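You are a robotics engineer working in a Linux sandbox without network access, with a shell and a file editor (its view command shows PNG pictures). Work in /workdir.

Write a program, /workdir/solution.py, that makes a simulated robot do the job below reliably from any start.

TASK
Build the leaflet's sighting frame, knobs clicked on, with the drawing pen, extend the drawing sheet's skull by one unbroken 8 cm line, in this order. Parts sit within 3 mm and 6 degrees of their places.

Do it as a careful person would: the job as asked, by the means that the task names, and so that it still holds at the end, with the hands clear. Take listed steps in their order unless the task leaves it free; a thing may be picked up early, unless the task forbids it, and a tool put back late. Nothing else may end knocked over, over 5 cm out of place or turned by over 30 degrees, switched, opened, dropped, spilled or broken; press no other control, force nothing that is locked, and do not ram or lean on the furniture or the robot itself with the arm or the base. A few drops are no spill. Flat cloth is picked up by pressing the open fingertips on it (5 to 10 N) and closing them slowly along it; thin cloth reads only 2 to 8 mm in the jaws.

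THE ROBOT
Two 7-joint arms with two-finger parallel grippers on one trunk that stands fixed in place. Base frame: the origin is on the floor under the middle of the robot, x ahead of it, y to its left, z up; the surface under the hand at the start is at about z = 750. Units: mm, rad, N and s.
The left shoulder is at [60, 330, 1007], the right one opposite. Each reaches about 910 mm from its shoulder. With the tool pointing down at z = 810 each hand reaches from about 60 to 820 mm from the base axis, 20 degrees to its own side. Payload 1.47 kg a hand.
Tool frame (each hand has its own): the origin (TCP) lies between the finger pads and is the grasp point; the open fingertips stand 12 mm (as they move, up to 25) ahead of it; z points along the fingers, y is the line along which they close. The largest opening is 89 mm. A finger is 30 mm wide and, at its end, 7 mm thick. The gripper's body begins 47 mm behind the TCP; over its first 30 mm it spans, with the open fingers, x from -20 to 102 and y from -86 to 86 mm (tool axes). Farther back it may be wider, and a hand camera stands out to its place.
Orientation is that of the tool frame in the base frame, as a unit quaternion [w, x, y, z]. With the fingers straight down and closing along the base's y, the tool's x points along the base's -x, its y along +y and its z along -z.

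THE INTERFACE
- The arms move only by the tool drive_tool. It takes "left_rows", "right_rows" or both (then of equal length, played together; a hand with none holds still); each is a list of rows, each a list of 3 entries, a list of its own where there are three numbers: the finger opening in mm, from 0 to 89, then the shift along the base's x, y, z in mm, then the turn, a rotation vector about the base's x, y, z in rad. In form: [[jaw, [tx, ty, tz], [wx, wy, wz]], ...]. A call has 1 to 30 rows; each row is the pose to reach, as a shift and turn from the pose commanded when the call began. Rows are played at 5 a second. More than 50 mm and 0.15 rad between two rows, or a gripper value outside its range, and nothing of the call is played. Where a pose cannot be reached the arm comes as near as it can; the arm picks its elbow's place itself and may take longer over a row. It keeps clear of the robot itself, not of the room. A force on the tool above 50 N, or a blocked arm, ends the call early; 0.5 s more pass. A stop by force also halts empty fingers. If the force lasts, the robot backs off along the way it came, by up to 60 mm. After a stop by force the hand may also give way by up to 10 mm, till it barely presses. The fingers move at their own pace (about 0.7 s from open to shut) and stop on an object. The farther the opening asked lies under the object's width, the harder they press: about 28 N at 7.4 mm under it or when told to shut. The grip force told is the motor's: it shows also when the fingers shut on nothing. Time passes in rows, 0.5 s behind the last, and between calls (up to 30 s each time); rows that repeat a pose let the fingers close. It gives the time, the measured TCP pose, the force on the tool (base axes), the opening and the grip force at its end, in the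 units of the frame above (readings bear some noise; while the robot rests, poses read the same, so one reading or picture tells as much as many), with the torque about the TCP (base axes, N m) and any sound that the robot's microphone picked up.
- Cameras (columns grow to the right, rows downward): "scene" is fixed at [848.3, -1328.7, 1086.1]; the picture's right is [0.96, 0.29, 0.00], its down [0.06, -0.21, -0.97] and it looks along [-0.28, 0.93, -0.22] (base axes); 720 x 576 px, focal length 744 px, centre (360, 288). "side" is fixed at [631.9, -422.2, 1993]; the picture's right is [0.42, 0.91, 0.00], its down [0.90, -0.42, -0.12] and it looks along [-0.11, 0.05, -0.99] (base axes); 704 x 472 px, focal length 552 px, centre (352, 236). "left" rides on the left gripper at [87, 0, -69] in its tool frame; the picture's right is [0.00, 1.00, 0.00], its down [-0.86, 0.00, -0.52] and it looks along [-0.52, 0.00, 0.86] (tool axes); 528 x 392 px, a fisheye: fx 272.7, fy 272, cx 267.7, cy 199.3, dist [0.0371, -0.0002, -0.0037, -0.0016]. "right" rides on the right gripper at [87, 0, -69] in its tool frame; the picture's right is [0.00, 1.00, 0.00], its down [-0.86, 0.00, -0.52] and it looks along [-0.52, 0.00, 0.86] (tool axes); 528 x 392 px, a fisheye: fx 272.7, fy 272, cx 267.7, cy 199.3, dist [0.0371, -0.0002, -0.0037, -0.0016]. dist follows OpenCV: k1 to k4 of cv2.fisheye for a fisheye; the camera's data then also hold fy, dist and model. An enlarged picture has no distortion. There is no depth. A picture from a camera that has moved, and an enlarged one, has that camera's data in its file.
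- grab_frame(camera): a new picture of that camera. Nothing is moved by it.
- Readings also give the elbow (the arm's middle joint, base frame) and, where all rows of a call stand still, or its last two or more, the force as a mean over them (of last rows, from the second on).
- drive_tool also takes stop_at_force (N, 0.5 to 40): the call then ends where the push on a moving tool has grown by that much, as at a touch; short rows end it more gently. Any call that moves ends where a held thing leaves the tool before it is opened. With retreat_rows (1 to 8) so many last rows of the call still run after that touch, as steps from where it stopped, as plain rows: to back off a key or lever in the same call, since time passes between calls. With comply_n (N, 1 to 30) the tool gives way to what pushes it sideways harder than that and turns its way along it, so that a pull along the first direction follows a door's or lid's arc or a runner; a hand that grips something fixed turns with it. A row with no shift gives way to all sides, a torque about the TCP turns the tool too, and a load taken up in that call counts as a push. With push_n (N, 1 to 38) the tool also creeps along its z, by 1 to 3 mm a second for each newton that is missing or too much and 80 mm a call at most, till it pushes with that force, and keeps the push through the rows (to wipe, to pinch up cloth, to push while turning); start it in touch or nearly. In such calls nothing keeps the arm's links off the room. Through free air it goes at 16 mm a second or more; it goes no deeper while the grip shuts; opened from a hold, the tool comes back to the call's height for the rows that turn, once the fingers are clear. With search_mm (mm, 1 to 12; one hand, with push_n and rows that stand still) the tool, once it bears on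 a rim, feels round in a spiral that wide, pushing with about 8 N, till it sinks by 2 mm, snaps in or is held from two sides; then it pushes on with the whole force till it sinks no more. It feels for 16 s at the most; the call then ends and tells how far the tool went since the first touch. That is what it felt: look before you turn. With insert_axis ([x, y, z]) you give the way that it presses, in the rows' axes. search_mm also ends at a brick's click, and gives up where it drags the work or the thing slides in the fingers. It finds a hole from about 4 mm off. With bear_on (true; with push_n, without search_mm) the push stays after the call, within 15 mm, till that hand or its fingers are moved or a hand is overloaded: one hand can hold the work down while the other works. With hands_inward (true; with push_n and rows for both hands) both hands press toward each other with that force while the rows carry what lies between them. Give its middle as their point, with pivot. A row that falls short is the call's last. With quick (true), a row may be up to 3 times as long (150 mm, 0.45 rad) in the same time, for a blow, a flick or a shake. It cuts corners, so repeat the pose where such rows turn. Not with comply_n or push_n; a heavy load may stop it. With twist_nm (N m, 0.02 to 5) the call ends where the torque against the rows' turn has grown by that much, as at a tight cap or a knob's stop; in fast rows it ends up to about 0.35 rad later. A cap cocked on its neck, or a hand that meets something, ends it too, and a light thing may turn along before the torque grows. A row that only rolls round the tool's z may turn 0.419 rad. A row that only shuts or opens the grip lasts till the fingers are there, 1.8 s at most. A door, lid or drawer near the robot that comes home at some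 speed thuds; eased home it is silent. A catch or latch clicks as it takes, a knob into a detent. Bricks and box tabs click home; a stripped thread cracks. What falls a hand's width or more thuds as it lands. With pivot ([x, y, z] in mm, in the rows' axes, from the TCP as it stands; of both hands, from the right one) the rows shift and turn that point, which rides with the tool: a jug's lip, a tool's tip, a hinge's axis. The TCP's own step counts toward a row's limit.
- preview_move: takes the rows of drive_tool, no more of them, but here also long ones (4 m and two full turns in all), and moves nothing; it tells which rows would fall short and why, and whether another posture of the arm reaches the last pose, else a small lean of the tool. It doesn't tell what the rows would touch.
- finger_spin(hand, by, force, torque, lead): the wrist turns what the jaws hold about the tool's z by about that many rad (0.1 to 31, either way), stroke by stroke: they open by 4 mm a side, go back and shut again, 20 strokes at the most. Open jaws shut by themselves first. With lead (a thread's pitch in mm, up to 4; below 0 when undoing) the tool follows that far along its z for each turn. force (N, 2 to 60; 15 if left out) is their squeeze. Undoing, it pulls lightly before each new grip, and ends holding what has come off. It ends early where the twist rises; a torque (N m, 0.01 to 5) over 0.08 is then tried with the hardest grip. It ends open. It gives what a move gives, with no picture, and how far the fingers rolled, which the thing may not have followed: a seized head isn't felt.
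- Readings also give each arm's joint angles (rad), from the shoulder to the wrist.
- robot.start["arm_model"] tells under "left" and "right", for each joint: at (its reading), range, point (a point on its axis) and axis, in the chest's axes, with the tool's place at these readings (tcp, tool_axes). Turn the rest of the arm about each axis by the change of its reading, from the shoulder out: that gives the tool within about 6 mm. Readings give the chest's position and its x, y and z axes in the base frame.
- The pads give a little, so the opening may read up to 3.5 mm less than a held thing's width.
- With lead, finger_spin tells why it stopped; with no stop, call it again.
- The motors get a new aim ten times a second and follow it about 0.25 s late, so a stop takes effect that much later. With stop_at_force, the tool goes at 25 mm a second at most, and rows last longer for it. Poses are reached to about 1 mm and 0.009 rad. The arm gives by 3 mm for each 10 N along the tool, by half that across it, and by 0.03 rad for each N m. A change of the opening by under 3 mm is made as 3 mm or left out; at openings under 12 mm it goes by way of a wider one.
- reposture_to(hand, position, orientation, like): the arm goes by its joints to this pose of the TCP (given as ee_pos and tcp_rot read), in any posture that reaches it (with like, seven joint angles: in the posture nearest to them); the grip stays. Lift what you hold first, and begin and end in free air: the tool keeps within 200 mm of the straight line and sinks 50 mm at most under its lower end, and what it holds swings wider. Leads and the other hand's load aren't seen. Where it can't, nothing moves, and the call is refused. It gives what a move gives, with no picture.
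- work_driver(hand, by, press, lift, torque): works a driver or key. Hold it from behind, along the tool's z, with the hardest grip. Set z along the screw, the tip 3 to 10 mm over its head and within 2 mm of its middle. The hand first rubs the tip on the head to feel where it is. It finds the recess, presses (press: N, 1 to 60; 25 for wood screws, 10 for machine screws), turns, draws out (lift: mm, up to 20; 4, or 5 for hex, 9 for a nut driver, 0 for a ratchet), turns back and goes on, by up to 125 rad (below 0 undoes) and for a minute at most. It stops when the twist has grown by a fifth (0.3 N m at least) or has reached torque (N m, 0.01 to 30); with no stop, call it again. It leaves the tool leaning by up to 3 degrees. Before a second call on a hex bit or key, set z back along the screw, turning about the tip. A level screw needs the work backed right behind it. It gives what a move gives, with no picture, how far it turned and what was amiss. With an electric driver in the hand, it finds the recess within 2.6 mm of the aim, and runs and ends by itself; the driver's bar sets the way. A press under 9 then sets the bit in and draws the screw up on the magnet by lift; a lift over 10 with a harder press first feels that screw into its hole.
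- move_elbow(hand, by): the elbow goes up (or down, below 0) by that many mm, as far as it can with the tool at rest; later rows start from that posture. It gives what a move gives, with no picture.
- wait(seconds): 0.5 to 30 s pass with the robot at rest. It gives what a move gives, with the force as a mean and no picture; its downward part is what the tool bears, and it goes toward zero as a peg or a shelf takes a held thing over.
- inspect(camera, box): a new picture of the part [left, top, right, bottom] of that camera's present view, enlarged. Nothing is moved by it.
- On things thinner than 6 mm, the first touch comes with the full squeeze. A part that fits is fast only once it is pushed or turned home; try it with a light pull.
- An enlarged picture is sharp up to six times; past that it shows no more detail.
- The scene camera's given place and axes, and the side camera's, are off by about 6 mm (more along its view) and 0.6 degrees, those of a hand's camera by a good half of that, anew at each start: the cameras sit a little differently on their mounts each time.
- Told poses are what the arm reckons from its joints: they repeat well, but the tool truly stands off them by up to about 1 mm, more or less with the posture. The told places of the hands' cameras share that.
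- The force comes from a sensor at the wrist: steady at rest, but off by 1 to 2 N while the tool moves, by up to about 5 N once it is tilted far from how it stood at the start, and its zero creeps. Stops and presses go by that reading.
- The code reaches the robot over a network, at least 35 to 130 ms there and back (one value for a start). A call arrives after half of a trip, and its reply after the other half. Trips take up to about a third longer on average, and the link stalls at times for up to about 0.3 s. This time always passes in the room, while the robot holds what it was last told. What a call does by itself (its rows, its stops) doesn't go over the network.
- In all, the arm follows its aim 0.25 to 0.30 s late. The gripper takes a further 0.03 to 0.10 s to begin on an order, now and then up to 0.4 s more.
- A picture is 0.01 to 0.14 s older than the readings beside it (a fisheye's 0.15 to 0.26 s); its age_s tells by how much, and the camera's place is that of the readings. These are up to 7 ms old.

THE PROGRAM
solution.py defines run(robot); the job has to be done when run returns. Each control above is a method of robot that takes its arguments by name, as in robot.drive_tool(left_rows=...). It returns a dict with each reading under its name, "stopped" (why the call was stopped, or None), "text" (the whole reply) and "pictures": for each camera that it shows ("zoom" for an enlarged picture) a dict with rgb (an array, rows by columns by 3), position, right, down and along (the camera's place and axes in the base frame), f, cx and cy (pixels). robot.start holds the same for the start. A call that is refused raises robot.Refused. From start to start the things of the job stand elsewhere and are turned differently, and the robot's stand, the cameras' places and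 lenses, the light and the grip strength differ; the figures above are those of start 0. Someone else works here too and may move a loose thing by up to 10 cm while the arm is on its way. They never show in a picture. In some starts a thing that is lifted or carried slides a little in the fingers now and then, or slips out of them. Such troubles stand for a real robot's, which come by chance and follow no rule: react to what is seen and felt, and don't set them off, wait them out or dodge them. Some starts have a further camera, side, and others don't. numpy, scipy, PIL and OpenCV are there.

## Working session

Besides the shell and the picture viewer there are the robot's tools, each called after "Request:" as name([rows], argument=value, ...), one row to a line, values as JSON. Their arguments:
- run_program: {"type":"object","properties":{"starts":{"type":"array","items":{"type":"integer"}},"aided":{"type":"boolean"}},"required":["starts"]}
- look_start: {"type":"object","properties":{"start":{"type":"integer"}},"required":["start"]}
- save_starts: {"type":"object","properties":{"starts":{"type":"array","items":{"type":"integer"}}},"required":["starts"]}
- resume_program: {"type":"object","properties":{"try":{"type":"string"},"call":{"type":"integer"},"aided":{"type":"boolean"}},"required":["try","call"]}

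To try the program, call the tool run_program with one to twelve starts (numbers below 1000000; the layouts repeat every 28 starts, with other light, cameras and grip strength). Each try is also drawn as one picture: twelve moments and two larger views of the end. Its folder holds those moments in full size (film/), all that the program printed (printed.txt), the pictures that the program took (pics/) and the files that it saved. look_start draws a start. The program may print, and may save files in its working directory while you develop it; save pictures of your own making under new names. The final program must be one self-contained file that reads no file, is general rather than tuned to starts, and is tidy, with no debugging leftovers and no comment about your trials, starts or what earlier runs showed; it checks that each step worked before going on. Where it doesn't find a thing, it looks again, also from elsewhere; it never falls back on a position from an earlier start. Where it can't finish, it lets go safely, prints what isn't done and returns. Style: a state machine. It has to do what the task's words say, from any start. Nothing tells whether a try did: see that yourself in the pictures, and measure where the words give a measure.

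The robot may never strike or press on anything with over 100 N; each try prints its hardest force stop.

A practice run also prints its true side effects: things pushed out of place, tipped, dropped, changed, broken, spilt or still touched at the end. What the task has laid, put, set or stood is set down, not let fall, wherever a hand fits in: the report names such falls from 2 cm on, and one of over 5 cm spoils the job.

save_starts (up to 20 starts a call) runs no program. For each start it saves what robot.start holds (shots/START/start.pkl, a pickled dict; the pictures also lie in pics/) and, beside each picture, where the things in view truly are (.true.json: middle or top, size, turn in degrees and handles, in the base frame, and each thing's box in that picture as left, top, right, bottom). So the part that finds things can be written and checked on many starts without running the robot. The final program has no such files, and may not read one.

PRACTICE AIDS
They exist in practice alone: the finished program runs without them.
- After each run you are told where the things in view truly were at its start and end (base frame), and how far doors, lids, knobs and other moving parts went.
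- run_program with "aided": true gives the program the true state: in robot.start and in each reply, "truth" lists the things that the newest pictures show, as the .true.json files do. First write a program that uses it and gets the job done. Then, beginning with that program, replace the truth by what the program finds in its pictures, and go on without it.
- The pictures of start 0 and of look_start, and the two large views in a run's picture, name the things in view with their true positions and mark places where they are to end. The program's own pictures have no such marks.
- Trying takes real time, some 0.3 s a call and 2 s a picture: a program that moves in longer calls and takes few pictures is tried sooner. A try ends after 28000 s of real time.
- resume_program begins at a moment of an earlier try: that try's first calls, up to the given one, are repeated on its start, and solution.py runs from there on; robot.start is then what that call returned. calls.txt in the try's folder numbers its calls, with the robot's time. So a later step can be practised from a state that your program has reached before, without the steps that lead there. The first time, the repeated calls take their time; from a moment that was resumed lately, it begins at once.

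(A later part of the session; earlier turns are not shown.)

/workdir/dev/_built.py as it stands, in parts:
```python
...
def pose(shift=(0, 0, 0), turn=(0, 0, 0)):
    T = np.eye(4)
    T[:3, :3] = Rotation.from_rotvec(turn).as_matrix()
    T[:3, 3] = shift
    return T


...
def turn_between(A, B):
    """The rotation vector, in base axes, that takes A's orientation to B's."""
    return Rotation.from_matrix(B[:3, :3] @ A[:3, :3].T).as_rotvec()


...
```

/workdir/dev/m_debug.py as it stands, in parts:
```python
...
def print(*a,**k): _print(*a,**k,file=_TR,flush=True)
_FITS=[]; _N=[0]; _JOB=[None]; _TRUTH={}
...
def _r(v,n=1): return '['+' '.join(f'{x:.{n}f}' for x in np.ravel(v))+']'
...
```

```bash
cd /workdir && cat dev/m_debug.py dev/h_drop.py dev/h_try.py dev/pb dev/pl dev/core.py dev/vf.py dev/ed.py; ls runs | tail -12
```

```text
# ======== dev only: tracing
import pickle as _pk, traceback as _tb
import builtins as _b
_print=_b.print; _TR=open('trace.txt','w') if __name__!='solution' else None
def print(*a,**k): _print(*a,**k,file=_TR,flush=True)
_FITS=[]; _N=[0]; _JOB=[None]; _TRUTH={}
_fit0=fit_shape
def _r(v,n=1): return '['+' '.join(f'{x:.{n}f}' for x in np.ravel(v))+']'
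def _name(shape):
    j=_JOB[0]
    for t in (j.bench.board,j.bench.base,j.bench.leaflet,*j.bench.parts,*[v for v in vars(j.bench).values() if isinstance(v,Thing)]):
        if t.shape is shape: return t.name
    return 'hand' if shape.on_hand else '?'
def fit_shape(views,guess,prior,frame=None,others=()):
    f=_fit0(views,guess,prior,frame,others)
    F=guess if frame is None else frame
    d=inverse(F)@f.pose@inverse(guess)@F
    nm=_name(views[0][1])
    callers=[__import__('sys')._getframe(k).f_code.co_name for k in (1,2)]
    if 'fit_loose' in callers: return f
    if not {'best_fit','measure_held'}&set(callers) or callers[0]=='measure_held' or f.support>0.55 and 'best_fit' in callers: print(f'      fit#{len(_FITS)} {nm} s={f.support:.2f}/{f.in_view:.1f} d={_r(d[:3,3])} r={_r(1000*turn_between(np.eye(4),d),0)} at={_r(f.pose[:3,3])}')
    _FITS.append(dict(name=nm,state=getattr(_JOB[0],'_st',''),guess=guess,prior=prior,frame=frame,pose=f.pose,support=f.support,
        others=[(T,_name(s)) for T,s in others],shots=[getattr(s,'_id',None) for s,_ in views]))
    return f
_SHOTS=[]; _Q=[{}]
_shot0=Arm._shot
def _shot(self,picture):
    s=_shot0(self,picture); s._id=len(_SHOTS)
    _SHOTS.append(({**picture,'rgb':cv2.imencode('.png',np.asarray(picture['rgb'],np.uint8))[1]},s.camera,s.tool,s.opening,_N[0],getattr(_JOB[0],'_st','')))
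    return s
Arm._shot=_shot
class _Spy:
    def __init__(s,r): s._r=r; s.start=r.start; s.Refused=r.Refused
    def __getattr__(s,name):
        fn=getattr(s._r,name)
        def call(**k):
            try: out=fn(**k)
            except Exception as e:
                print('    REFUSED',name,str(e)[:300]); raise
            _N[0]+=1
            for t in out.get('truth',[]) or []: _TRUTH[(t['name'],tuple(t['centre']))]=(_N[0],t)
            if name not in('inspect','grab_frame'):
                sw=__import__('sys')._getframe(3).f_code.co_name in('swing','go','set_jaw') or __import__('sys')._getframe(4).f_code.co_name=='go'; sw=sw and not out['stopped'] and not out.get('heard')
                side=k.get('hand') or ('left' if 'left_rows' in k else 'right' if 'right_rows' in k else _JOB[0].arm.side)
                opt={a:b for a,b in k.items() if a not in('left_rows','right_rows','hand','position','orientation','like')}
                extra={a:b for a,b in out.items() if not a.startswith(('left','right','chest','stopped')) and a not in('text','pictures','stopped','time_s','truth')}
                rows=k.get(side+'_rows')
                what=f'{name[:5]} {side[0]}'+(f' n{len(rows)} j{rows[-1][0]:.0f} {_r(rows[-1][1])}' if rows else '')
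                if not sw: print(f'    {_N[0]} t{out["time_s"]:.0f} {what} {opt or ""} -> {_r(out[side+"_ee_pos"])} F{_r(out[side+"_contact_force"])} w{out[side+"_gripper_width"]} g{out[side+"_gripper_force"]:.0f} {(out["stopped"] or "")[:110].replace('the force on the tool changed by as much as was asked','FORCE').split('; the comm')[0]} {extra or ""}')
                if name=='reposture_to' and np.abs(_Q[0].get(side,0)-np.array(k['like'])).max()>0.7: print('      drift was',_r(_Q[0].get(side,0)-np.array(k['like']),2))
                _Q[0][side]=np.array(out[side+'_joint angles'])
                if name=='reposture_to' and np.abs(np.array(out[side+'_joint angles'])-k['like']).max()>0.25: print('      posture differs',_r(out[side+'_joint angles'],2),_r(k['like'],2))
            return out
        return call
def _true(name,c):
    nm={'post':'grooved post','knob':'post knob'}.get(name,name)
    ts=[t for n,t in _TRUTH.values() if t['name']==nm and n>_N[0]-8]
    t=min(ts,key=lambda t:norm(t['centre']-c),default=None)
    return f"true {t['centre']} tilt {t.get('tilt')}" if t else ''
_gp0=guess_poses
def guess_poses(shots,part,spot,reach,bench,hints):
    fits=_gp0(shots,part,spot,reach,bench,hints)
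    for f in fits[:1 if reach<50 else 3]:
        c=apply(f.pose,part.middle)
        _FITS.append(dict(name=part.name,state='search',guess=f.pose,prior=ANYHOW,frame=None,pose=f.pose,support=f.support,others=[],shots=[s._id for s in shots]))
        print(f'      guess#{len(_FITS)-1} r{reach:.0f} ev={f.evidence:.2f} s={f.support:.2f} v={f.in_view:.1f} tone={f.tone:.2f} at={_r(c)} tilt={np.degrees(lean_of(f.pose)):.0f}',_true(part.name,c))
    return fits
_mh0=Job.measure_held
def _mh(self,*a):
    old=self.arm.held; _mh0(self,*a); d=self.arm.held@inverse(old)
    print(f'      held moved {_r(apply(self.arm.held,self.arm.part.middle)-apply(old,self.arm.part.middle))} r={_r(1000*turn_between(np.eye(4),d),0)} best={max(f["support"] for f in _FITS[-5:]):.2f}')
Job.measure_held=_mh
_plan0=Job.plan
def _plan(self):
    t0=time.process_time(); w=_plan0(self)
    if w: print(f'      way {w.purpose} {w.arm.side} cost {w.cost:.1f} lean {lean_of(w.starts[0]@w.grip@pose(turn=(np.pi,0,0))):.2f} from {_r(w.starts[0][:3,3],0)} tilt {np.degrees(lean_of(w.starts[0])):.0f} to {_r(w.end[:3,3],0)} {time.process_time()-t0:.0f}s')
    return w
Job.plan=_plan
def _wrap(name):
    fn=getattr(Job,name)
    def w(self,*a,**k):
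        self._st=name+' '+(self.part.name if self.part else '')
        print('  ==',self._st,'@%d'%_N[0]); _SNAPS.setdefault(_N[0],[]).append(_snap(self,name))
        try: return fn(self,*a,**k)
        except Trouble as e:
            print('  !! TROUBLE',e); _EV.append(f'{_N[0]}:{e}'); raise
    w.__name__=name
    setattr(Job,name,w)
_EV=[]; _SNAPS={}; _START=[None]
def _things(job): b=job.bench; return [b.board,b.base,b.leaflet,*b.parts,b.helper]
def _strip(r): return {k:({c:{a:b for a,b in p.items() if a!='rgb'} for c,p in v.items()} if k=='pictures' else v) for k,v in r.items() if k not in('text','truth')}
def _blank(start):
    for c in('left','right'): start['pictures'][c]['rgb']=np.zeros((392,528,3),np.uint8)
    return start
def _plain(job,v):
    if isinstance(v,Thing): return ('@thing',_things(job).index(v))
    if isinstance(v,Arm): return ('@arm',v.side)
    if isinstance(v,Way): return ('@way',{k:_plain(job,x) for k,x in vars(v).items()})
    if isinstance(v,list): return [_plain(job,x) for x in v]
    return v
def _rich(job,v):
    if isinstance(v,tuple) and v and isinstance(v[0],str) and v[0].startswith('@'):
        if v[0]=='@thing': return _things(job)[v[1]]
        if v[0]=='@arm': return job._arms[v[1]]
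        return Way(**{k:_rich(job,x) for k,x in v[1].items()})
    if isinstance(v,list): return [_rich(job,x) for x in v]
    return v
def _snap(job,state):
    return _pk.dumps(dict(state=state,job={k:_plain(job,v) for k,v in vars(job).items() if k not in('robot','bench','_arms') and not isinstance(v,TopView)},
        things=[{k:v for k,v in vars(t).items() if k in('pose','done','last_seen') or k=='solids' and t is job.bench.helper} for t in _things(job)],
        arms={a.side:{k:(_strip(v) if k=='reply' else _plain(job,v)) for k,v in vars(a).items() if k not in('robot','model','lens')} for a in job.arms}))
def _restore(job,d):
    job._arms={a.side:a for a in job.arms}
    for t,v in zip(_things(job),d['things']): vars(t).update(v)
    for side,v in d['arms'].items(): vars(job._arms[side]).update({k:_rich(job,x) for k,x in v.items()})
    vars(job).update({k:_rich(job,v) for k,v in d['job'].items()})
    first=Job.calibrate
    def once(self):
        Job.calibrate=first; return getattr(self,globals().get('_GOTO') or d['state'])
    Job.calibrate=once
import re as _re, inspect as _in
for _n,_f in list(vars(Job).items()):
    if callable(_f) and _n in _STATES.split(): _wrap(_n)
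def run(robot):
    spy=_Spy(robot)
    if '_RESUME' in globals():
        import base64; spy.start,d,_N[0]=_pk.loads(base64.b64decode(_RESUME)); _blank(spy.start)
    _START[0]=_strip(spy.start); job=Job(spy); _JOB[0]=job
    if '_RESUME' in globals(): _restore(job,_pk.loads(d))
    if '_hook' in globals(): _hook(job)
    try: job.run()
    except Trouble: pass
    except Exception: print(_tb.format_exc()[-900:]); _EV.append('CRASH '+_tb.format_exc()[-300:])
    finally:
        _pk.dump(dict(fits=_FITS,shots=_SHOTS,truth=_TRUTH,snaps=_SNAPS,start=_START[0]),open('log.pkl','wb'))
        _TR.close(); _print('SUMMARY seated',sum(p.done for p in job.bench.parts),'calls',_N[0],'events',_EV)

# ======== dev only: drops put in by hand, to exercise the recovery
_DROP=[None]; _RNG=[None]; _WANT=[lambda job: False]
_follow0=Arm.follow
def _follow(self,poses,**options):
    if _DROP[0] is None or not self.part or options: return _follow0(self,poses,**options)
    if _DROP[0]>=len(poses):
        _DROP[0]-=len(poses); return _follow0(self,poses,**options)
    k,_DROP[0]=_DROP[0],None
    rows=[[0.0 if i<k else float(max(12.5,self.opening+5)),(T[:3,3]-self.aim[:3,3]).tolist(),turn_between(self.aim,T).tolist()] for i,T in enumerate(poses[:k+3])]
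    self.reply=self.robot.drive_tool(**{self.side+'_rows':rows}); self.aim=self.tool
    self.reply=self.robot.drive_tool(**{self.side+'_rows':[[rows[-1][0],[0,0,0],[0,0,0]]]*3})
    print('  ** DROPPED',self.part.name,_r(self.tool[:3,3])); _EV.append('drop')
    return _follow0(self,[self.aim]*2)
Arm.follow=_follow
_travel0=Job.travel
def _travel(self,arm,goal):
    if arm.part and _WANT[0](self):
        _DROP[0]=int(_RNG[0].uniform(0,1)*(norm((goal-arm.aim)[:3,3])/36+1))
    return _travel0(self,arm,goal)
Job.travel=_travel
def _seed(job):
    _RNG[0]=np.random.default_rng(int(abs(sum(job.robot.start['pictures']['left']['position'])+sum(job.robot.start['right_ee_pos']))*100)+globals().get('_SALT',0))

def _hook(job):
    _seed(job); todo={i for i in range(11) if _RNG[0].uniform()<_PDROP.get(i,_PDROP['*'])}; print('will drop',todo)
    def want(job):
        i=job.bench.parts.index(job.part)
        if i in todo and job._st.startswith(('carry','read_sk')):
            todo.discard(i); return True
    _WANT[0]=want
    align0=Job.align
    def align(self):
        _DROP[0]=None
        return align0(self)
    align.__name__='align'; Job.align=align
#!/bin/bash
# pb run from to : brief log between two call numbers (states, guesses, ways, troubles, stops)
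/workdir/dev/pl $1 | awk -v a=$2 -v b=$3 '{ if (match($0,/@[0-9]+$/)) n=substr($0,RSTART+1)+0; if (n>=a && n<=b) print }' | grep -E "${4:-guess#|way |!!|\*\*|held moved|Setback|cannot|== (search|drag|present|take_over|lay|press|give_up)}" | grep -v Setback | cut -c1-${5:-150}
#!/bin/bash
# pl run [from-regex]  : printed log without blank lines
f=$(ls -d /workdir/runs/$1* | head -1); [ -d /workdir/runs/$1 ] && f=/workdir/runs/$1
if [ -n "$2" ]; then sed -n "/$2/,\$p" $f/trace.txt; else cat $f/trace.txt; fi | grep -v '^\s*$' | sed -e "s/'stop_at_force'/sf/; s/ hand): /) /; s/stopped in row/STOP/; s/  */ /g" | cut -c1-${3:-190}
import glob
_src=''.join(open(f).read() for f in sorted(glob.glob('/workdir/src/*.py')))
open('/workdir/dev/_built.py','w').write(_src)
exec(compile(_src,'/workdir/dev/_built.py','exec'))
np.set_printoptions(precision=3,suppress=True,linewidth=170)
from PIL import Image
def overlay(shot,items,gamma=0.7,scale=1,others=()):
    im=(255*(shot.rgb/255)**gamma).astype(np.uint8)
    im=cv2.resize(im,None,fx=scale,fy=scale,interpolation=cv2.INTER_CUBIC)
    for T,shape,col in items:
        P,_,_=shape.edges(apply(inverse(T),shot.eye)); P=apply(T,P)
        if not shape.on_hand: P=P[shot.sees(P,others)]
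        for u,v in (shot.project(P)+.5)*scale-.5:
            if abs(u)<5000 and abs(v)<5000: cv2.circle(im,(int(u*16),int(v*16)),16,col,-1,cv2.LINE_AA,4)
    return Image.fromarray(im)
import pickle,sys,os,json
sys.path.insert(0,'/workdir/dev'); sys.path.insert(0,'/workdir')
from mont import mont
def load(s,run='012'):
    log,T=pickle.load(open(f'/workdir/runs/{run}_start{s}/log.pkl','rb'))
    return [(tag,Shot(p,c,t,o)) for tag,p,c,t,o in log],T
def tp(T,n): return [flat(*t['centre'],np.radians(t['yaw'] or 0)) for k,t in sorted(T.items()) if t['name']==n]
H={'grooved post':82,'bottom rail':10,'top rail':5,'grid pane':52,'peep sight':24,'post knob':10,'sight rod':36.5,'sight sleeve':20,'frame base':11,'frame board':14}
def rundir(r):
    return sorted(glob.glob(f'/workdir/runs/{r}*'))[0] if not os.path.isdir(f'/workdir/runs/{r}') else f'/workdir/runs/{r}'
class Log:
    def __init__(s,r):
        d=pickle.load(open(rundir(r)+'/log.pkl','rb')); s.fits=d['fits']; s.raw=d['shots']; s.truth=d['truth']; s.d=d
        b=Bench(); s.shape={t.name:t.shape for t in (*[v for v in vars(b).values() if isinstance(v,Thing)],*b.parts)}
    def shot(s,i):
        p,c,t,o=s.raw[i][:4]; return Shot({**p,'rgb':cv2.imdecode(p['rgb'],1)},c,t,o)
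    def refit(s,i,shape=None,prior=None):
        f=s.fits[i]
        return fit_shape([(s.shot(k),shape or s.shape[f['name']]) for k in f['shots']],f['guess'],f['prior'] if prior is None else prior,f['frame'],[(T,s.shape[n]) for T,n in f['others'] if n in s.shape])
    def view(s,i,scale=1.2,gamma=.7):
        f=s.fits[i]; out=[]
        for k in f['shots']:
            im=overlay(s.shot(k),[(f['pose'],s.shape[f['name']],(0,255,0))],gamma,scale,[(T,s.shape[n]) for T,n in f['others'] if n in s.shape])
            ImageDraw.Draw(im).text((3,3),f"{i} {f['name']} {f['support']:.2f} {f['state']}",fill=(255,0,255)); out.append(im)
        return out
from PIL import ImageDraw
def job_at(run,call):
    """offline Job restored from a snapshot"""
    L=Log(run); g=globals()
    txt=open('/workdir/dev/m_debug.py').read()
    exec(txt[txt.index('def _things(job)'):txt.index('import re as _re')],g)
    class R: start=_blank(L.d['start']); Refused=KeyError
    job=Job(R); keep=Job.calibrate; _restore(job,pickle.loads(L.d['snaps'][call][0])); Job.calibrate=keep
    return job,L
def why(arm,T,opening,bench,*but):
    q=arm.model.solve(T); out=['posture',None if q is None else q.round(2)]
    sol=list(T@hand_solids(opening)) if q is None else arm.model.solids(q,opening)
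    for t in bench.things(*but):
        g=[gaps(b,[t.pose@x for x in t.solids]).min() for b in sol]
        if min(g)<15: out.append((t.name,int(np.argmin(g)),round(min(g),1)))
    return out
def plan_way(b,p,arms): return Planner(b,p,arms).way()
# vf.py run scale cols ids...   (id = fit number, or sN for a plain shot)
exec(open('/workdir/dev/core.py').read())
L=Log(sys.argv[1]); sc=float(sys.argv[2]); ims=[]
for a in sys.argv[4:]:
    if '/' in a: r,a=a.split('/'); L=Log(r)
    ims+=[overlay(L.shot(int(a[1:])),[],.7,sc)] if a[0]=='s' else L.view(int(a),sc)
mont(ims,'/workdir/m.png',int(sys.argv[3]))
def sub(p,a,b,new):
    p='/workdir/src/'+p; s=open(p).read(); i=s.index(a); j=s.index(b,i) if b else len(s)
    open(p,'w').write(s[:i]+new+s[j:])
def rep(p,a,b):
    p='/workdir/src/'+p; s=open(p).read(); assert s.count(a)==1,(s.count(a),a)
    open(p,'w').write(s.replace(a,b))
027_start20
027_start21
027_start22
027_start23
027_start24
027_start25
028_start14
028_start15
028_start16
028_start17
028_start3
028_start4
```

```bash
cd /workdir && dev/pb 028_start14 215 240 '.' 170 | head -40; echo ------; dev/pb 028_start14 340 372 '.' 170 | head -50
```

```text
 == grasp bottom rail @221
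 222 t413 drive r n2 j28 [0.0 0.0 0.0] -> [422.1 107.3 1003.6] F[0.2 -0.5 -0.1] w27.7 g0 
 223 t414 drive r n2 j28 [4.2 -0.3 -30.0] -> [425.8 107.7 973.7] F[0.1 -0.6 0.2] w27.7 g0 
 224 t416 drive r n4 j28 [7.5 -7.6 -38.6] {sf: 4} -> [433.8 100.1 934.9] F[0.0 -0.5 0.0] w27.7 g0 
 225 t417 drive r n2 j0 [0.0 0.0 0.0] -> [433.8 100.2 935.2] F[-0.4 -0.8 0.6] w14.0 g27 
 == take_over bottom rail @225
 226 t418 drive l n2 j28 [0.0 0.0 0.0] -> [353.2 152.3 909.3] F[-1.6 1.5 0.0] w28.1 g0 
 227 t420 drive l n7 j28 [-63.0 -64.3 0.0] -> [289.6 87.9 909.5] F[-1.6 1.2 0.3] w28.1 g0 
 == lift bottom rail @227
 228 t422 drive r n3 j0 [0.0 0.0 30.0] -> [433.6 99.2 965.1] F[0.2 -0.2 -0.6] w14.0 g28 
 == use bottom rail @228
 !! TROUBLE there is no free way for the left arm
 == recover bottom rail @228
 229 t424 drive r n6 j0 [0.0 0.0 60.0] -> [433.4 99.9 1024.9] F[0.2 -0.7 -0.5] w14.0 g28 
 == survey bottom rail @229
 230 t427 drive r n10 j0 [22.4 -103.6 19.1] -> [456.2 -4.0 1044.3] F[0.5 -0.8 -0.4] w14.0 g28 
 231 t430 drive r n9 j0 [-3.1 -86.0 16.2] -> [452.9 -90.3 1060.3] F[-0.1 -0.9 -0.4] w14.0 g28 
 232 t432 drive r n9 j0 [-21.0 -73.7 15.3] -> [432.5 -163.6 1075.9] F[0.4 -0.1 -0.4] w14.0 g28 
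 233 t434 drive r n9 j0 [-32.2 -56.5 14.0] -> [400.2 -220.4 1089.8] F[0.4 -0.8 -0.6] w14.0 g28 
 235 t438 drive l n10 j28 [37.2 59.0 45.4] -> [327.1 147.1 955.4] F[-0.6 0.0 -0.2] w28.1 g0 
 236 t440 drive l n9 j28 [72.6 23.0 135.0] -> [399.9 170.0 1090.8] F[0.2 -0.6 -1.1] w28.5 g0 
 fit#86 board s=0.78/0.9 d=[-0.1 -0.3 -0.2] r=[-0 -0 1] at=[407.4 240.8 749.8]
 fit#90 board s=0.79/0.9 d=[-0.1 -0.2 -0.0] r=[-0 -0 1] at=[407.4 240.8 750.0]
 fit#96 leaflet s=0.55/0.7 d=[-0.1 2.7 0.0] r=[-2 -2 -1] at=[415.0 -490.8 750.0]
 == resume bottom rail @238
 == use bottom rail @238
 239 t447 drive l n9 j28 [30.8 92.1 7.8] -> [430.8 262.0 1097.7] F[0.4 -0.4 -0.6] w28.1 g0 
 240 t449 drive l n9 j28 [5.8 100.5 8.4] -> [436.8 362.5 1106.2] F[0.1 -0.1 -1.1] w28.5 g0 
 242 t453 drive l n9 j28 [-20.0 95.4 8.5] -> [416.5 458.3 1114.4] F[0.0 -0.2 -0.6] w28.5 g0 
 243 t455 drive l n9 j28 [-45.8 90.0 9.1] -> [370.9 548.3 1123.9] F[0.0 -0.2 -0.6] w28.5 g0 
 245 t458 drive l n9 j28 [-65.6 72.5 9.1] -> [304.7 620.6 1132.5] F[-0.3 -0.1 -0.8] w28.1 g0 
 246 t461 drive l n8 j28 [-76.0 50.3 8.7] -> [228.7 670.7 1141.7] F[-0.1 0.0 -0.6] w28.5 g0 
 248 t464 drive l n8 j28 [-79.3 29.1 8.3] -> [150.1 699.7 1150.2] F[0.0 0.3 -0.7] w28.5 g0 
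------
 == take_stock top rail @344
 == choose top rail @344
 way seat left cost 3.0 lean 0.23 from [506 92 768] tilt 13 to [462 -99 896] 0s
 == approach top rail @344
 345 t663 drive l n8 j88 [-12.9 -142.4 -14.7] -> [521.2 89.3 862.7] F[0.4 -0.8 -0.7] w87.8 g0 
 fit#198 top rail s=0.90/1.0 d=[0.3 0.1 -0.3] r=[-3 -1 1] at=[506.4 92.2 767.3]
 == grasp top rail @346
 347 t665 drive l n2 j34 [0.0 0.0 0.0] -> [521.3 89.7 862.6] F[0.2 -0.7 -0.4] w34.3 g0 
 348 t666 drive l n2 j34 [0.3 0.2 -30.3] -> [521.8 89.5 832.7] F[0.1 0.0 -0.3] w34.3 g0 
 349 t668 drive l n4 j34 [-9.0 1.4 -39.0] {sf: 4} -> [512.2 91.5 793.3] F[0.1 -0.8 -0.8] w34.3 g0 
 350 t669 drive l n2 j0 [0.0 0.0 0.0] -> [512.3 91.5 793.1] F[0.1 -0.7 -0.8] w19.9 g28 
 == lift top rail @350
 351 t670 drive l n3 j0 [0.0 0.0 30.0] -> [512.4 91.3 823.9] F[0.2 -0.2 -0.5] w19.9 g28 
 == use top rail @351
 == carry top rail @351
 352 t673 drive l n6 j0 [-0.1 0.0 160.0] -> [512.1 91.5 983.3] F[0.0 -0.4 -1.2] w19.9 g28 
 353 t674 drive l n6 j0 [-50.3 -190.2 -0.0] -> [462.0 -99.1 983.2] F[-0.3 -0.2 -0.6] w19.9 g28 
 354 t676 drive l n1 j0 [0.1 -0.1 -16.6] -> [462.2 -99.5 966.7] F[-0.3 -0.3 -0.8] w19.9 g28 
 == align top rail @354
 fit#199 top rail s=0.88/0.8 d=[-0.9 0.1 -0.0] r=[-0 -7 -0] at=[461.5 -99.6 939.6]
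 fit#200 top rail s=0.88/0.8 d=[-0.8 0.1 -5.0] r=[-0 -7 -0] at=[461.5 -99.6 939.6]
 fit#201 top rail s=0.88/0.8 d=[-0.8 0.1 -9.9] r=[-0 -8 -0] at=[461.5 -99.6 939.5]
 fit#202 top rail s=0.88/0.8 d=[-0.7 0.1 -14.9] r=[-0 -8 -0] at=[461.5 -99.6 939.5]
 fit#203 top rail s=0.88/0.8 d=[-0.6 0.1 -19.8] r=[-0 -8 -0] at=[461.5 -99.6 939.4]
 fit#204 top rail s=0.83/0.5 d=[0.2 0.0 0.6] r=[0 -7 -0] at=[461.5 -99.6 939.1]
 held moved [-1.0 0.2 0.5] r=[-0 -14 -0] best=0.88
 fit#205 base s=0.71/0.3 d=[-0.3 -0.0 -0.5] r=[1 -0 2] at=[443.2 -143.2 749.5]
 358 t678 drive l n2 j0 [0.3 -0.0 -19.5] -> [462.6 -99.0 946.4] F[-0.3 -0.3 -1.0] w19.9 g28 
 == insert top rail @358
 359 t679 drive l n6 j0 [0.0 0.0 -27.0] {sf: 5} -> [463.2 -99.5 936.5] F[-0.3 0.0 0.5] w19.9 g28 STOP 5 (left) FORCE 
 360 t696 drive l n2 j0 [0.0 0.0 0.0] {'push_n': 8, 'search_mm': 3, 'insert_axis': [0, 0, -1]} -> [456.8 -97.6 933.3] F[-0.3 0.2 7.2] w19.9 g28 {'the left tool went since
 361 t697 drive l n1 j0 [5.6 -1.4 1.0] -> [460.8 -99.1 933.7] F[-3.8 0.8 6.4] w19.9 g28 
 362 t698 drive l n3 j0 [0.0 0.0 -14.3] {sf: 5} -> [461.2 -98.9 934.1] F[-0.3 0.1 1.5] w19.9 g28 STOP 2 (left) FORCE 
 363 t716 drive l n2 j0 [0.0 0.0 0.0] {'push_n': 8, 'search_mm': 3, 'insert_axis': [0, 0, -1]} -> [460.6 -95.0 933.2] F[-0.9 -0.6 7.3] w19.9 g28 {'the left tool went sinc
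 364 t716 drive l n1 j0 [1.8 -4.0 1.0] -> [461.1 -98.7 933.2] F[-3.1 1.1 6.8] w19.9 g28 
 365 t718 drive l n3 j0 [0.0 0.0 -14.2] {sf: 5} -> [460.8 -98.6 933.2] F[-1.5 0.5 0.5] w19.9 g28 STOP 3 (left) FORCE 
 !! TROUBLE the top rail stops 10 mm short of its seat
 == recover top rail @365
 366 t720 drive l n7 j0 [0.0 0.0 66.8] -> [462.1 -96.9 999.8] F[-0.7 -0.2 -1.0] w19.9 g28 
 == survey top rail @366
 367 t722 drive l n9 j0 [1.6 109.0 35.0] -> [463.8 12.2 1034.6] F[-0.3 -0.3 -1.0] w19.9 g28 
 368 t725 drive l n9 j0 [-26.1 96.0 31.9] -> [437.4 108.2 1066.2] F[-0.3 -0.1 -1.0] w19.9 g28 
 369 t727 drive l n8 j0 [-36.3 63.6 23.1] -> [401.5 171.6 1089.1] F[0.3 -0.4 -0.8] w19.9 g28 
 371 t730 drive r n9 j88 [83.7 34.3 -10.1] -> [233.8 -665.7 1140.2] F[-0.5 -0.5 0.0] w87.8 g0 
 372 t732 drive r n9 j88 [72.6 53.0 -9.6] -> [306.4 -612.2 1130.7] F[-0.1 -0.3 0.0] w87.8 g0 
 373 t735 drive r n9 j88 [59.0 71.0 -9.5] -> [365.2 -541.4 1120.6] F[-0.2 -0.9 -0.6] w87.8 g0 
 374 t737 drive r n9 j88 [38.3 79.8 -8.7] -> [403.2 -461.6 1111.9] F[-0.4 -0.9 -0.3] w87.8 g0 
 375 t740 drive r n9 j88 [18.1 88.9 -8.5] -> [422.1 -372.8 1103.5] F[-0.6 -0.9 -0.3] w87.8 g0 
 376 t742 drive r n8 j88 [-2.6 77.9 -7.0] -> [419.4 -295.0 1096.3] F[0.0 -1.0 -0.1] w87.8 g0 
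 378 t745 drive r n8 j88 [-19.2 74.8 -6.6] -> [400.2 -219.5 1089.8] F[-0.4 -0.9 -0.5] w87.8 g0 
```

```bash
cd /workdir && dev/pb 028_start15 150 215 '.' 170 | grep -v 'guess#.*ev=0.[0-2]' | head -60
```

```text
 == insert bottom rail @152
 153 t254 drive r n28 j0 [0.0 0.0 -138.0] {sf: 5} -> [487.9 -177.3 817.4] F[-0.5 -0.7 0.2] w14.0 g28 
 == release bottom rail @153
 154 t255 drive r n2 j22 [0.0 0.0 0.0] -> [488.3 -176.2 817.6] F[-0.5 -0.7 0.5] w22.0 g0 
 155 t258 drive r n8 j22 [0.0 0.0 158.0] -> [487.7 -176.9 975.4] F[-0.7 -0.1 0.3] w22.0 g0 
 == check bottom rail @155
 156 t259 drive r n2 j88 [0.0 0.0 0.0] -> [487.8 -177.0 975.6] F[-0.8 0.0 0.4] w87.6 g0 
 fit#96 bottom rail s=0.86/0.5 d=[0.7 1.2 1.4] r=[0 2 4] at=[496.0 -217.0 773.4]
 == choose bottom rail @157
 way seat right cost 0.2 lean 0.00 from [495 178 754] tilt 0 to [495 -218 792] 0s
 == approach grid pane @157
 158 t261 drive r n5 j88 [14.1 175.8 -14.5] -> [502.3 -1.0 961.1] F[0.2 -0.8 0.6] w88.1 g0 
 159 t263 drive r n5 j88 [-56.7 162.1 -34.9] -> [445.7 161.0 926.7] F[0.0 -0.2 0.8] w88.1 g0 
 fit#97 grid pane s=0.53/0.8 d=[1.0 0.8 0.0] r=[24 3 -8] at=[495.6 177.1 754.0]
 == grasp grid pane @160
 161 t265 drive r n2 j18 [0.0 0.0 0.0] -> [445.1 161.3 925.9] F[0.1 -0.3 0.6] w17.6 g0 
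 162 t266 drive r n2 j18 [50.7 0.8 -30.0] -> [495.6 162.4 896.2] F[-0.2 -0.1 0.7] w17.6 g0 
 163 t268 drive r n4 j18 [0.0 0.0 -40.0] {sf: 4} -> [496.6 162.0 855.7] F[0.2 -0.4 0.6] w17.6 g0 
 164 t269 drive r n2 j0 [0.0 0.0 0.0] -> [496.6 162.0 855.7] F[0.1 -0.5 1.1] w3.6 g26 
 == lift grid pane @164
 165 t270 drive r n3 j0 [0.0 0.0 30.0] -> [496.3 161.7 886.0] F[0.0 -0.2 -0.5] w3.6 g26 
 == use grid pane @165
 == carry grid pane @165
 166 t271 drive r n2 j0 [-0.0 -0.0 60.0] -> [496.1 161.6 946.1] F[0.1 -0.2 -0.6] w3.6 g26 
 167 t273 drive r n6 j0 [50.2 -196.7 67.1] -> [546.1 -34.4 1012.9] F[0.2 0.0 0.0] w3.6 g26 
 168 t275 drive r n6 j0 [-48.5 -198.5 28.6] -> [497.8 -232.8 1041.4] F[-0.1 0.0 -0.1] w3.6 g26 
 == align grid pane @169
 fit#98 ? s=0.68/0.6 d=[-0.4 0.2 0.4] r=[0 0 1] at=[495.1 -217.8 940.0]
 fit#99 ? s=0.68/0.6 d=[-0.4 0.2 -4.6] r=[0 1 1] at=[495.1 -217.8 939.9]
 fit#100 ? s=0.68/0.6 d=[-0.4 0.2 -9.5] r=[0 2 1] at=[495.1 -217.7 939.9]
 fit#101 ? s=0.50/0.6 d=[-1.6 -0.0 -4.4] r=[0 28 -0] at=[494.5 -215.8 930.1]
 fit#102 ? s=0.47/0.6 d=[-2.0 -0.2 -5.0] r=[0 1 -0] at=[495.0 -219.3 925.4]
 fit#103 ? s=0.66/0.6 d=[-1.3 0.2 -0.5] r=[0 35 1] at=[495.6 -220.5 940.5]
 fit#104 ? s=0.67/0.6 d=[-1.4 0.2 -5.1] r=[0 44 1] at=[495.4 -219.6 940.2]
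 fit#105 ? s=0.48/0.6 d=[-2.5 -0.1 -1.7] r=[0 6 -0] at=[496.0 -224.7 931.3]
 fit#106 ? s=0.47/0.6 d=[-2.6 -0.1 -6.2] r=[0 9 -0] at=[496.0 -224.4 930.8]
 fit#107 ? s=0.45/0.6 d=[-3.3 -0.2 -4.7] r=[0 0 -1] at=[496.1 -226.0 924.3]
 fit#108 ? s=0.61/0.6 d=[-2.3 0.2 -1.9] r=[0 45 0] at=[496.5 -225.8 941.4]
 fit#109 ? s=0.61/0.6 d=[-2.5 0.2 -6.8] r=[0 47 0] at=[496.5 -225.6 941.3]
 fit#110 ? s=0.47/0.6 d=[-2.9 -0.1 -4.5] r=[0 -9 -1] at=[497.4 -232.1 933.6]
 fit#111 ? s=0.41/0.6 d=[-3.9 -0.3 -0.1] r=[0 -3 -1] at=[497.2 -232.4 924.2]
 fit#112 ? s=0.41/0.6 d=[-3.9 -0.3 -4.9] r=[0 -2 -1] at=[497.2 -232.3 924.0]
 fit#113 ? s=0.53/0.6 d=[-2.9 0.0 -4.9] r=[0 18 -0] at=[498.2 -236.4 943.9]
 fit#114 ? s=0.47/0.6 d=[-4.0 -0.1 -0.2] r=[0 13 -1] at=[498.4 -237.9 934.2]
 fit#115 ? s=0.47/0.6 d=[-4.1 -0.1 -5.0] r=[0 14 -1] at=[498.3 -237.9 934.1]
 fit#116 ? s=0.36/0.6 d=[-0.6 -0.2 -4.5] r=[0 7 -1] at=[497.7 -235.1 928.6]
 fit#117 ? s=0.37/0.6 d=[0.3 -0.4 3.4] r=[1 -2 -2] at=[497.5 -235.4 915.7]
 fit#118 ? s=0.46/0.6 d=[-3.5 -0.1 -1.0] r=[0 -11 -1] at=[500.0 -247.0 940.7]
 fit#119 ? s=0.47/0.6 d=[-3.5 -0.1 -5.3] r=[0 -9 -1] at=[500.0 -246.9 939.9]
 fit#120 ? s=0.45/0.6 d=[-4.2 -0.2 -6.5] r=[0 8 -1] at=[499.7 -245.8 936.0]
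 fit#121 ? s=0.37/0.6 d=[0.6 -0.3 -7.1] r=[0 -3 -1] at=[498.9 -242.3 931.7]
 fit#122 ? s=0.40/0.6 d=[1.0 -0.4 -1.8] r=[1 -3 -2] at=[498.6 -241.9 921.4]
 fit#123 ? s=0.46/0.6 d=[-3.3 -0.1 -2.7] r=[0 4 -1] at=[500.9 -252.4 943.3]
 fit#124 ? s=0.46/0.6 d=[-3.4 -0.1 -7.4] r=[0 8 -1] at=[500.9 -252.1 943.0]
 fit#125 ? s=0.42/0.6 d=[-4.1 -0.3 -3.4] r=[1 -3 -1] at=[501.0 -254.0 934.1]
 fit#126 ? s=0.39/0.6 d=[2.5 -0.4 -2.8] r=[1 -7 -2] at=[499.8 -248.0 928.5]
 fit#127 ? s=0.35/0.6 d=[-4.8 0.2 6.8] r=[-1 -36 2] at=[502.4 -258.5 914.6]
 fit#128 ? s=0.43/0.6 d=[-2.3 -0.2 -4.9] r=[0 7 -1] at=[502.1 -259.0 947.2]
 fit#129 ? s=0.43/0.5 d=[-2.2 -0.4 1.8] r=[1 -30 -2] at=[502.4 -262.8 936.6]
 fit#130 ? s=0.43/0.5 d=[-2.4 -0.4 -2.7] r=[1 -24 -2] at=[502.4 -262.4 935.9]
```

```bash
cd /workdir && python - <<'E'
p='dev/m_debug.py'; s=open(p).read()
a=s.index("    if not {'best_fit','measure_held'}"); b=s.index("    _FITS.append(dict(name=nm")
s=s[:a]+'''    quiet=callers[1]=='measure_held' and callers[0]!='measure_held' or callers[0]=='measure_held' and len(views)==1 or 'best_fit' in callers
    if not quiet: print(f'      fit#{len(_FITS)} {nm} s={f.support:.2f}/{f.in_view:.1f} d={_r(d[:3,3])} r={_r(1000*turn_between(np.eye(4),d),0)} at={_r(f.pose[:3,3])}')
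'''+s[b:]
s=s.replace("    for f in fits[:1 if reach<50 else 3]:\n","    for f in [f for k,f in enumerate(fits[:1 if reach<50 else 3]) if f.evidence>0.33 or reach<50]:\n")
open(p,'w').write(s)
E
cat > dev/pq <<'E'
#!/bin/bash
# pq run from to [width]: everything between two calls, less the multi-start fits and plain travel
/workdir/dev/pb $1 $2 $3 '.' ${4:-160} | awk '/fit#/{ n=$2 $3; c++; last=$0; if (n==p) {next} p=n; print; next } {p=""; print}' | grep -v 'guess#.*r150 ev=0.[0-2]' | grep -vE 'drive . n[0-9]+ j[0-9]+ \[[^]]*\] +-> .* g[0-9]+ *$'
E
chmod +x dev/pq; dev/pq 028_start14 366 420; echo -----; dev/pq 028_start15 169 260
```

```text
 == survey top rail @366
 fit#206 board s=0.83/0.8 d=[0.1 -0.2 -0.1] r=[-0 -0 -0] at=[407.4 240.6 749.9]
 fit#207 board s=0.59/0.8 d=[-0.4 -4.4 -0.0] r=[-0 -0 -46] at=[376.2 244.4 750.0]
 fit#210 board s=0.83/0.8 d=[0.1 -0.2 -0.0] r=[-0 -0 -0] at=[407.4 240.6 750.0]
 fit#216 leaflet s=0.57/0.8 d=[0.6 2.5 -0.0] r=[-2 -3 -3] at=[414.8 -491.5 750.0]
 fit#220 leaflet s=0.55/0.8 d=[0.2 0.0 0.0] r=[-0 -0 -4] at=[415.3 -491.3 750.0]
 == resume top rail @379
 == use top rail @379
 == carry top rail @388
 == align top rail @391
 fit#221 top rail s=0.66/0.8 d=[-1.7 0.1 -2.2] r=[-0 68 0] at=[463.0 -98.1 941.7]
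 held moved [0.1 0.1 1.8] r=[-0 117 -0] best=0.85
 fit#227 base s=0.68/0.2 d=[0.4 0.5 -0.3] r=[0 -1 -4] at=[443.8 -142.8 749.7]
 == insert top rail @395
 396 t778 drive l n6 j0 [0.0 0.0 -27.0] {sf: 5} -> [467.1 -99.3 924.8] F[-0.8 -0.1 4.3] w19.9 g28 
 == release top rail @396
 == check top rail @398
 fit#228 top rail s=0.88/0.9 d=[0.0 0.1 0.6] r=[-2 -8 4] at=[462.7 -98.6 896.6]
 == choose top rail @400
 way seat left cost 5.6 lean 0.00 from [338 169 768] tilt 0 to [389 -67 906] 2s
 == approach knob @400
 fit#229 knob s=0.39/0.8 d=[0.6 -0.6 -1.0] r=[0 -0 0] at=[338.9 169.3 767.0]
 !! TROUBLE the knob is not where it was
 == recover knob @403
 == survey knob @406
 fit#230 board s=0.83/0.9 d=[-0.1 -0.4 -0.3] r=[-0 0 -0] at=[407.3 240.9 749.7]
 fit#231 board s=0.58/0.9 d=[-1.7 -0.8 -0.2] r=[-0 0 -0] at=[410.1 263.6 749.8]
 fit#234 board s=0.83/0.9 d=[-0.1 -0.4 -0.0] r=[-0 0 -0] at=[407.3 240.9 750.0]
 fit#240 leaflet s=0.57/0.8 d=[0.7 2.3 0.0] r=[-2 -3 -3] at=[414.6 -491.6 750.0]
 fit#244 leaflet s=0.56/0.8 d=[0.1 -0.2 0.0] r=[-0 -0 -3] at=[415.1 -491.2 750.0]
 == resume knob @419
 == choose knob @419
 == search knob @419
 guess#245 r150 ev=0.74 s=0.74 v=1.0 tone=0.69 at=[337.6 168.1 776.9] tilt=11 true [339.0, 169.0, 778.0] tilt 0
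 guess#248 r12 ev=0.46 s=0.46 v=1.0 tone=0.72 at=[338.2 168.3 776.6] tilt=2 true [339.0, 169.0, 778.0] tilt 0
 guess#249 r150 ev=0.67 s=0.72 v=1.0 tone=0.63 at=[337.4 168.4 774.8] tilt=11 true [339.0, 169.0, 778.0] tilt 0
 guess#252 r12 ev=0.40 s=0.40 v=1.0 tone=0.77 at=[338.5 167.9 777.1] tilt=0 true [339.0, 169.0, 778.0] tilt 0
 guess#253 r150 ev=0.56 s=0.78 v=0.5 tone=0.76 at=[332.7 160.6 769.1] tilt=4 true [339.0, 169.0, 778.0] tilt 0
 guess#256 r12 ev=0.36 s=0.36 v=1.0 tone=0.73 at=[337.2 165.8 772.4] tilt=2 true [339.0, 169.0, 778.0] tilt 0
 guess#257 r150 ev=0.43 s=0.77 v=0.4 tone=0.60 at=[326.1 165.5 767.3] tilt=12 true [339.0, 169.0, 778.0] tilt 0
 guess#260 r12 ev=0.23 s=0.23 v=1.0 tone=0.75 at=[339.7 169.4 780.2] tilt=172 true [339.0, 169.0, 778.0] tilt 0
 guess#273 r150 ev=0.37 s=0.43 v=1.0 tone=0.56 at=[564.0 -503.2 750.5] tilt=89 true [331.0, 110.0, 778.0] tilt 0
 guess#274 r150 ev=0.36 s=0.42 v=1.0 tone=0.54 at=[578.1 -499.3 766.4] tilt=86 true [331.0, 110.0, 778.0] tilt 0
 guess#275 r150 ev=0.30 s=0.36 v=1.0 tone=0.52 at=[591.3 -500.6 756.0] tilt=81 true [331.0, 110.0, 778.0] tilt 0
 guess#276 r12 ev=0.22 s=0.37 v=1.0 tone=0.31 at=[570.2 -503.3 751.3] tilt=92 true [331.0, 110.0, 778.0] tilt 0
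 guess#277 r12 ev=0.18 s=0.32 v=1.0 tone=0.27 at=[589.4 -500.8 755.9] tilt=4 true [331.0, 110.0, 778.0] tilt 0
 posture differs [-0.37 -0.02 -0.28 1.71 -0.16 1.50 2.35] [-0.65 -0.01 0.00 1.70 -0.16 1.51 2.35]
 guess#278 r150 ev=0.59 s=0.82 v=0.5 tone=0.72 at=[341.4 162.8 759.2] tilt=3 true [339.0, 169.0, 778.0] tilt 0
 guess#281 r12 ev=0.50 s=0.50 v=1.0 tone=0.78 at=[339.1 167.8 775.3] tilt=8 true [339.0, 169.0, 778.0] tilt 0
-----
 == align grid pane @169
 fit#98 ? s=0.68/0.6 d=[-0.4 0.2 0.4] r=[0 0 1] at=[495.1 -217.8 940.0]
 fit#101 ? s=0.50/0.6 d=[-1.6 -0.0 -4.4] r=[0 28 -0] at=[494.5 -215.8 930.1]
 fit#102 ? s=0.47/0.6 d=[-2.0 -0.2 -5.0] r=[0 1 -0] at=[495.0 -219.3 925.4]
 fit#103 ? s=0.66/0.6 d=[-1.3 0.2 -0.5] r=[0 35 1] at=[495.6 -220.5 940.5]
 fit#104 ? s=0.67/0.6 d=[-1.4 0.2 -5.1] r=[0 44 1] at=[495.4 -219.6 940.2]
 fit#105 ? s=0.48/0.6 d=[-2.5 -0.1 -1.7] r=[0 6 -0] at=[496.0 -224.7 931.3]
 fit#106 ? s=0.47/0.6 d=[-2.6 -0.1 -6.2] r=[0 9 -0] at=[496.0 -224.4 930.8]
 fit#107 ? s=0.45/0.6 d=[-3.3 -0.2 -4.7] r=[0 0 -1] at=[496.1 -226.0 924.3]
 fit#108 ? s=0.61/0.6 d=[-2.3 0.2 -1.9] r=[0 45 0] at=[496.5 -225.8 941.4]
 fit#110 ? s=0.47/0.6 d=[-2.9 -0.1 -4.5] r=[0 -9 -1] at=[497.4 -232.1 933.6]
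 fit#111 ? s=0.41/0.6 d=[-3.9 -0.3 -0.1] r=[0 -3 -1] at=[497.2 -232.4 924.2]
 fit#113 ? s=0.53/0.6 d=[-2.9 0.0 -4.9] r=[0 18 -0] at=[498.2 -236.4 943.9]
 fit#114 ? s=0.47/0.6 d=[-4.0 -0.1 -0.2] r=[0 13 -1] at=[498.4 -237.9 934.2]
 fit#116 ? s=0.36/0.6 d=[-0.6 -0.2 -4.5] r=[0 7 -1] at=[497.7 -235.1 928.6]
 fit#117 ? s=0.37/0.6 d=[0.3 -0.4 3.4] r=[1 -2 -2] at=[497.5 -235.4 915.7]
 fit#118 ? s=0.46/0.6 d=[-3.5 -0.1 -1.0] r=[0 -11 -1] at=[500.0 -247.0 940.7]
 fit#119 ? s=0.47/0.6 d=[-3.5 -0.1 -5.3] r=[0 -9 -1] at=[500.0 -246.9 939.9]
 fit#120 ? s=0.45/0.6 d=[-4.2 -0.2 -6.5] r=[0 8 -1] at=[499.7 -245.8 936.0]
 fit#121 ? s=0.37/0.6 d=[0.6 -0.3 -7.1] r=[0 -3 -1] at=[498.9 -242.3 931.7]
 fit#122 ? s=0.40/0.6 d=[1.0 -0.4 -1.8] r=[1 -3 -2] at=[498.6 -241.9 921.4]
 fit#123 ? s=0.46/0.6 d=[-3.3 -0.1 -2.7] r=[0 4 -1] at=[500.9 -252.4 943.3]
 fit#125 ? s=0.42/0.6 d=[-4.1 -0.3 -3.4] r=[1 -3 -1] at=[501.0 -254.0 934.1]
 fit#126 ? s=0.39/0.6 d=[2.5 -0.4 -2.8] r=[1 -7 -2] at=[499.8 -248.0 928.5]
 fit#127 ? s=0.35/0.6 d=[-4.8 0.2 6.8] r=[-1 -36 2] at=[502.4 -258.5 914.6]
 fit#128 ? s=0.43/0.6 d=[-2.3 -0.2 -4.9] r=[0 7 -1] at=[502.1 -259.0 947.2]
 fit#129 ? s=0.43/0.5 d=[-2.2 -0.4 1.8] r=[1 -30 -2] at=[502.4 -262.8 936.6]
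 fit#131 ? s=0.32/0.6 d=[-2.1 0.3 3.0] r=[-1 -52 1] at=[503.7 -265.2 926.0]
 fit#132 ? s=0.33/0.6 d=[-1.8 0.3 -2.0] r=[-1 -51 1] at=[503.6 -265.1 926.0]
 fit#133 ? s=0.68/0.4 d=[0.1 -0.0 0.0] r=[-0 5 -0] at=[495.0 -217.3 940.0]
 held moved [-0.1 0.2 0.3] r=[0 5 0] best=0.68
 fit#134 base s=0.66/0.4 d=[-0.2 0.3 0.2] r=[-0 0 -1] at=[448.3 -226.3 750.2]
 == insert grid pane @173
 174 t285 drive r n27 j0 [0.0 0.0 -131.0] {sf: 5} -> [499.1 -232.3 893.6] F[0.1 -0.7 0.7] w3.6 g25 STOP 27 (right) FORCE 
 == release grid pane @174
 == check grid pane @176
 fit#135 grid pane s=0.49/1.0 d=[3.4 1.2 -0.3] r=[-2 7 1] at=[498.6 -217.0 791.7]
 !! TROUBLE the grid pane is not in its place
 == recover grid pane @178
 == survey grid pane @181
 fit#136 board s=0.82/0.9 d=[0.2 0.2 -0.2] r=[-0 0 -1] at=[418.0 90.1 749.8]
 fit#138 board s=0.60/1.0 d=[1.1 -1.2 -0.4] r=[-0 -0 -7] at=[386.6 89.2 749.6]
 fit#140 board s=0.81/0.9 d=[0.1 0.2 -0.0] r=[-0 0 -1] at=[417.9 90.2 750.0]
 fit#141 base s=0.60/0.7 d=[1.5 -0.5 0.2] r=[1 -0 -51] at=[448.1 -227.9 750.2]
 fit#145 base s=0.59/0.7 d=[1.3 -0.6 0.0] r=[0 0 -3] at=[447.9 -227.7 750.0]
 fit#146 leaflet s=0.56/0.6 d=[-0.0 -1.9 0.0] r=[-1 -2 -11] at=[429.9 -588.5 750.0]
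 == resume grid pane @194
 == choose grid pane @194
 == search grid pane @194
 guess#151 r150 ev=0.49 s=0.56 v=1.0 tone=0.56 at=[495.4 -217.0 844.5] tilt=1 true [496.0, -217.0, 844.0] tilt 0
 guess#152 r150 ev=0.46 s=0.52 v=0.8 tone=0.59 at=[499.9 -242.6 844.2] tilt=1 true [496.0, -217.0, 844.0] tilt 0
 guess#153 r150 ev=0.36 s=0.44 v=0.8 tone=0.52 at=[494.9 -216.8 818.3] tilt=1 true [496.0, -217.0, 844.0] tilt 0
 guess#154 r12 ev=0.62 s=0.63 v=0.9 tone=0.69 at=[495.9 -216.8 843.7] tilt=0 true [496.0, -217.0, 844.0] tilt 0
 guess#155 r12 ev=0.22 s=0.36 v=0.8 tone=0.31 at=[500.8 -243.1 844.5] tilt=0 true [496.0, -217.0, 844.0] tilt 0
 == take_stock grid pane @224
 == choose grid pane @224
 way seat right cost 1.7 lean 0.00 from [425 171 775] tilt 0 to [496 -218 896] 0s
 == approach top rail @224
 fit#156 top rail s=0.90/1.0 d=[-0.6 -1.8 0.3] r=[-5 -5 -7] at=[426.8 170.1 775.3]
 == grasp top rail @230
 233 t430 drive r n4 j34 [0.0 0.0 -40.0] {sf: 4} -> [426.4 170.0 799.0] F[0.0 -0.4 0.2] w34.0 g0 
 == lift top rail @234
 == use top rail @235
 == carry top rail @235
 == align top rail @238
 fit#157 top rail s=0.84/0.8 d=[0.5 0.1 0.2] r=[-0 -3 1] at=[495.3 -217.4 940.0]
 held moved [0.2 0.2 -0.1] r=[-0 2 2] best=0.84
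 fit#163 base s=0.75/0.2 d=[-0.4 1.9 0.2] r=[-0 0 2] at=[450.1 -225.5 750.2]
 == insert top rail @242
 243 t443 drive r n6 j0 [0.0 0.0 -27.0] {sf: 5} -> [497.9 -216.9 921.4] F[-0.1 -0.3 1.5] w20.0 g28 STOP 6 (right) FORCE 
 == release top rail @243
 == check top rail @245
 fit#164 top rail s=0.84/0.9 d=[-0.0 -0.3 1.8] r=[3 -1 -2] at=[497.4 -217.5 897.8]
 == choose top rail @247
 way seat right cost 5.4 lean 0.00 from [361 8 768] tilt 0 to [484 -138 906] 1s
 == approach knob @247
 fit#165 knob s=0.44/0.8 d=[1.0 -1.4 -0.9] r=[0 -0 0] at=[362.0 9.3 767.1]
 == grasp knob @251
 254 t457 drive r n4 j34 [0.0 0.0 -40.0] {sf: 4} -> [362.0 9.1 796.1] F[-0.1 -0.2 0.4] w33.6 g0 
 == lift knob @255
 == use knob @256
 == carry knob @256
 == align knob @258
 fit#166 knob s=0.60/0.7 d=[0.2 -0.1 1.5] r=[0 1 0] at=[483.9 -138.7 938.8]
 fit#169 knob s=0.06/0.9 d=[0.0 0.2 7.8] r=[-1 1 -0] at=[483.6 -138.6 917.5]
 fit#170 knob s=0.10/0.8 d=[-0.0 0.1 -4.8] r=[-0 -1 -0] at=[483.6 -138.5 925.0]
 fit#171 knob s=0.59/0.6 d=[0.1 -0.0 -0.1] r=[-0 -1 0] at=[484.0 -138.8 938.9]
 held moved [0.4 -0.1 1.3] r=[0 -1 0] best=0.60
 fit#172 base s=0.73/0.2 d=[0.0 -0.5 0.0] r=[0 0 -1] at=[449.6 -225.6 750.0]
 fit#173 post s=0.75/0.2 d=[-0.7 0.3 -0.0] r=[0 -2 -0] at=[482.7 -138.2 754.0]
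```

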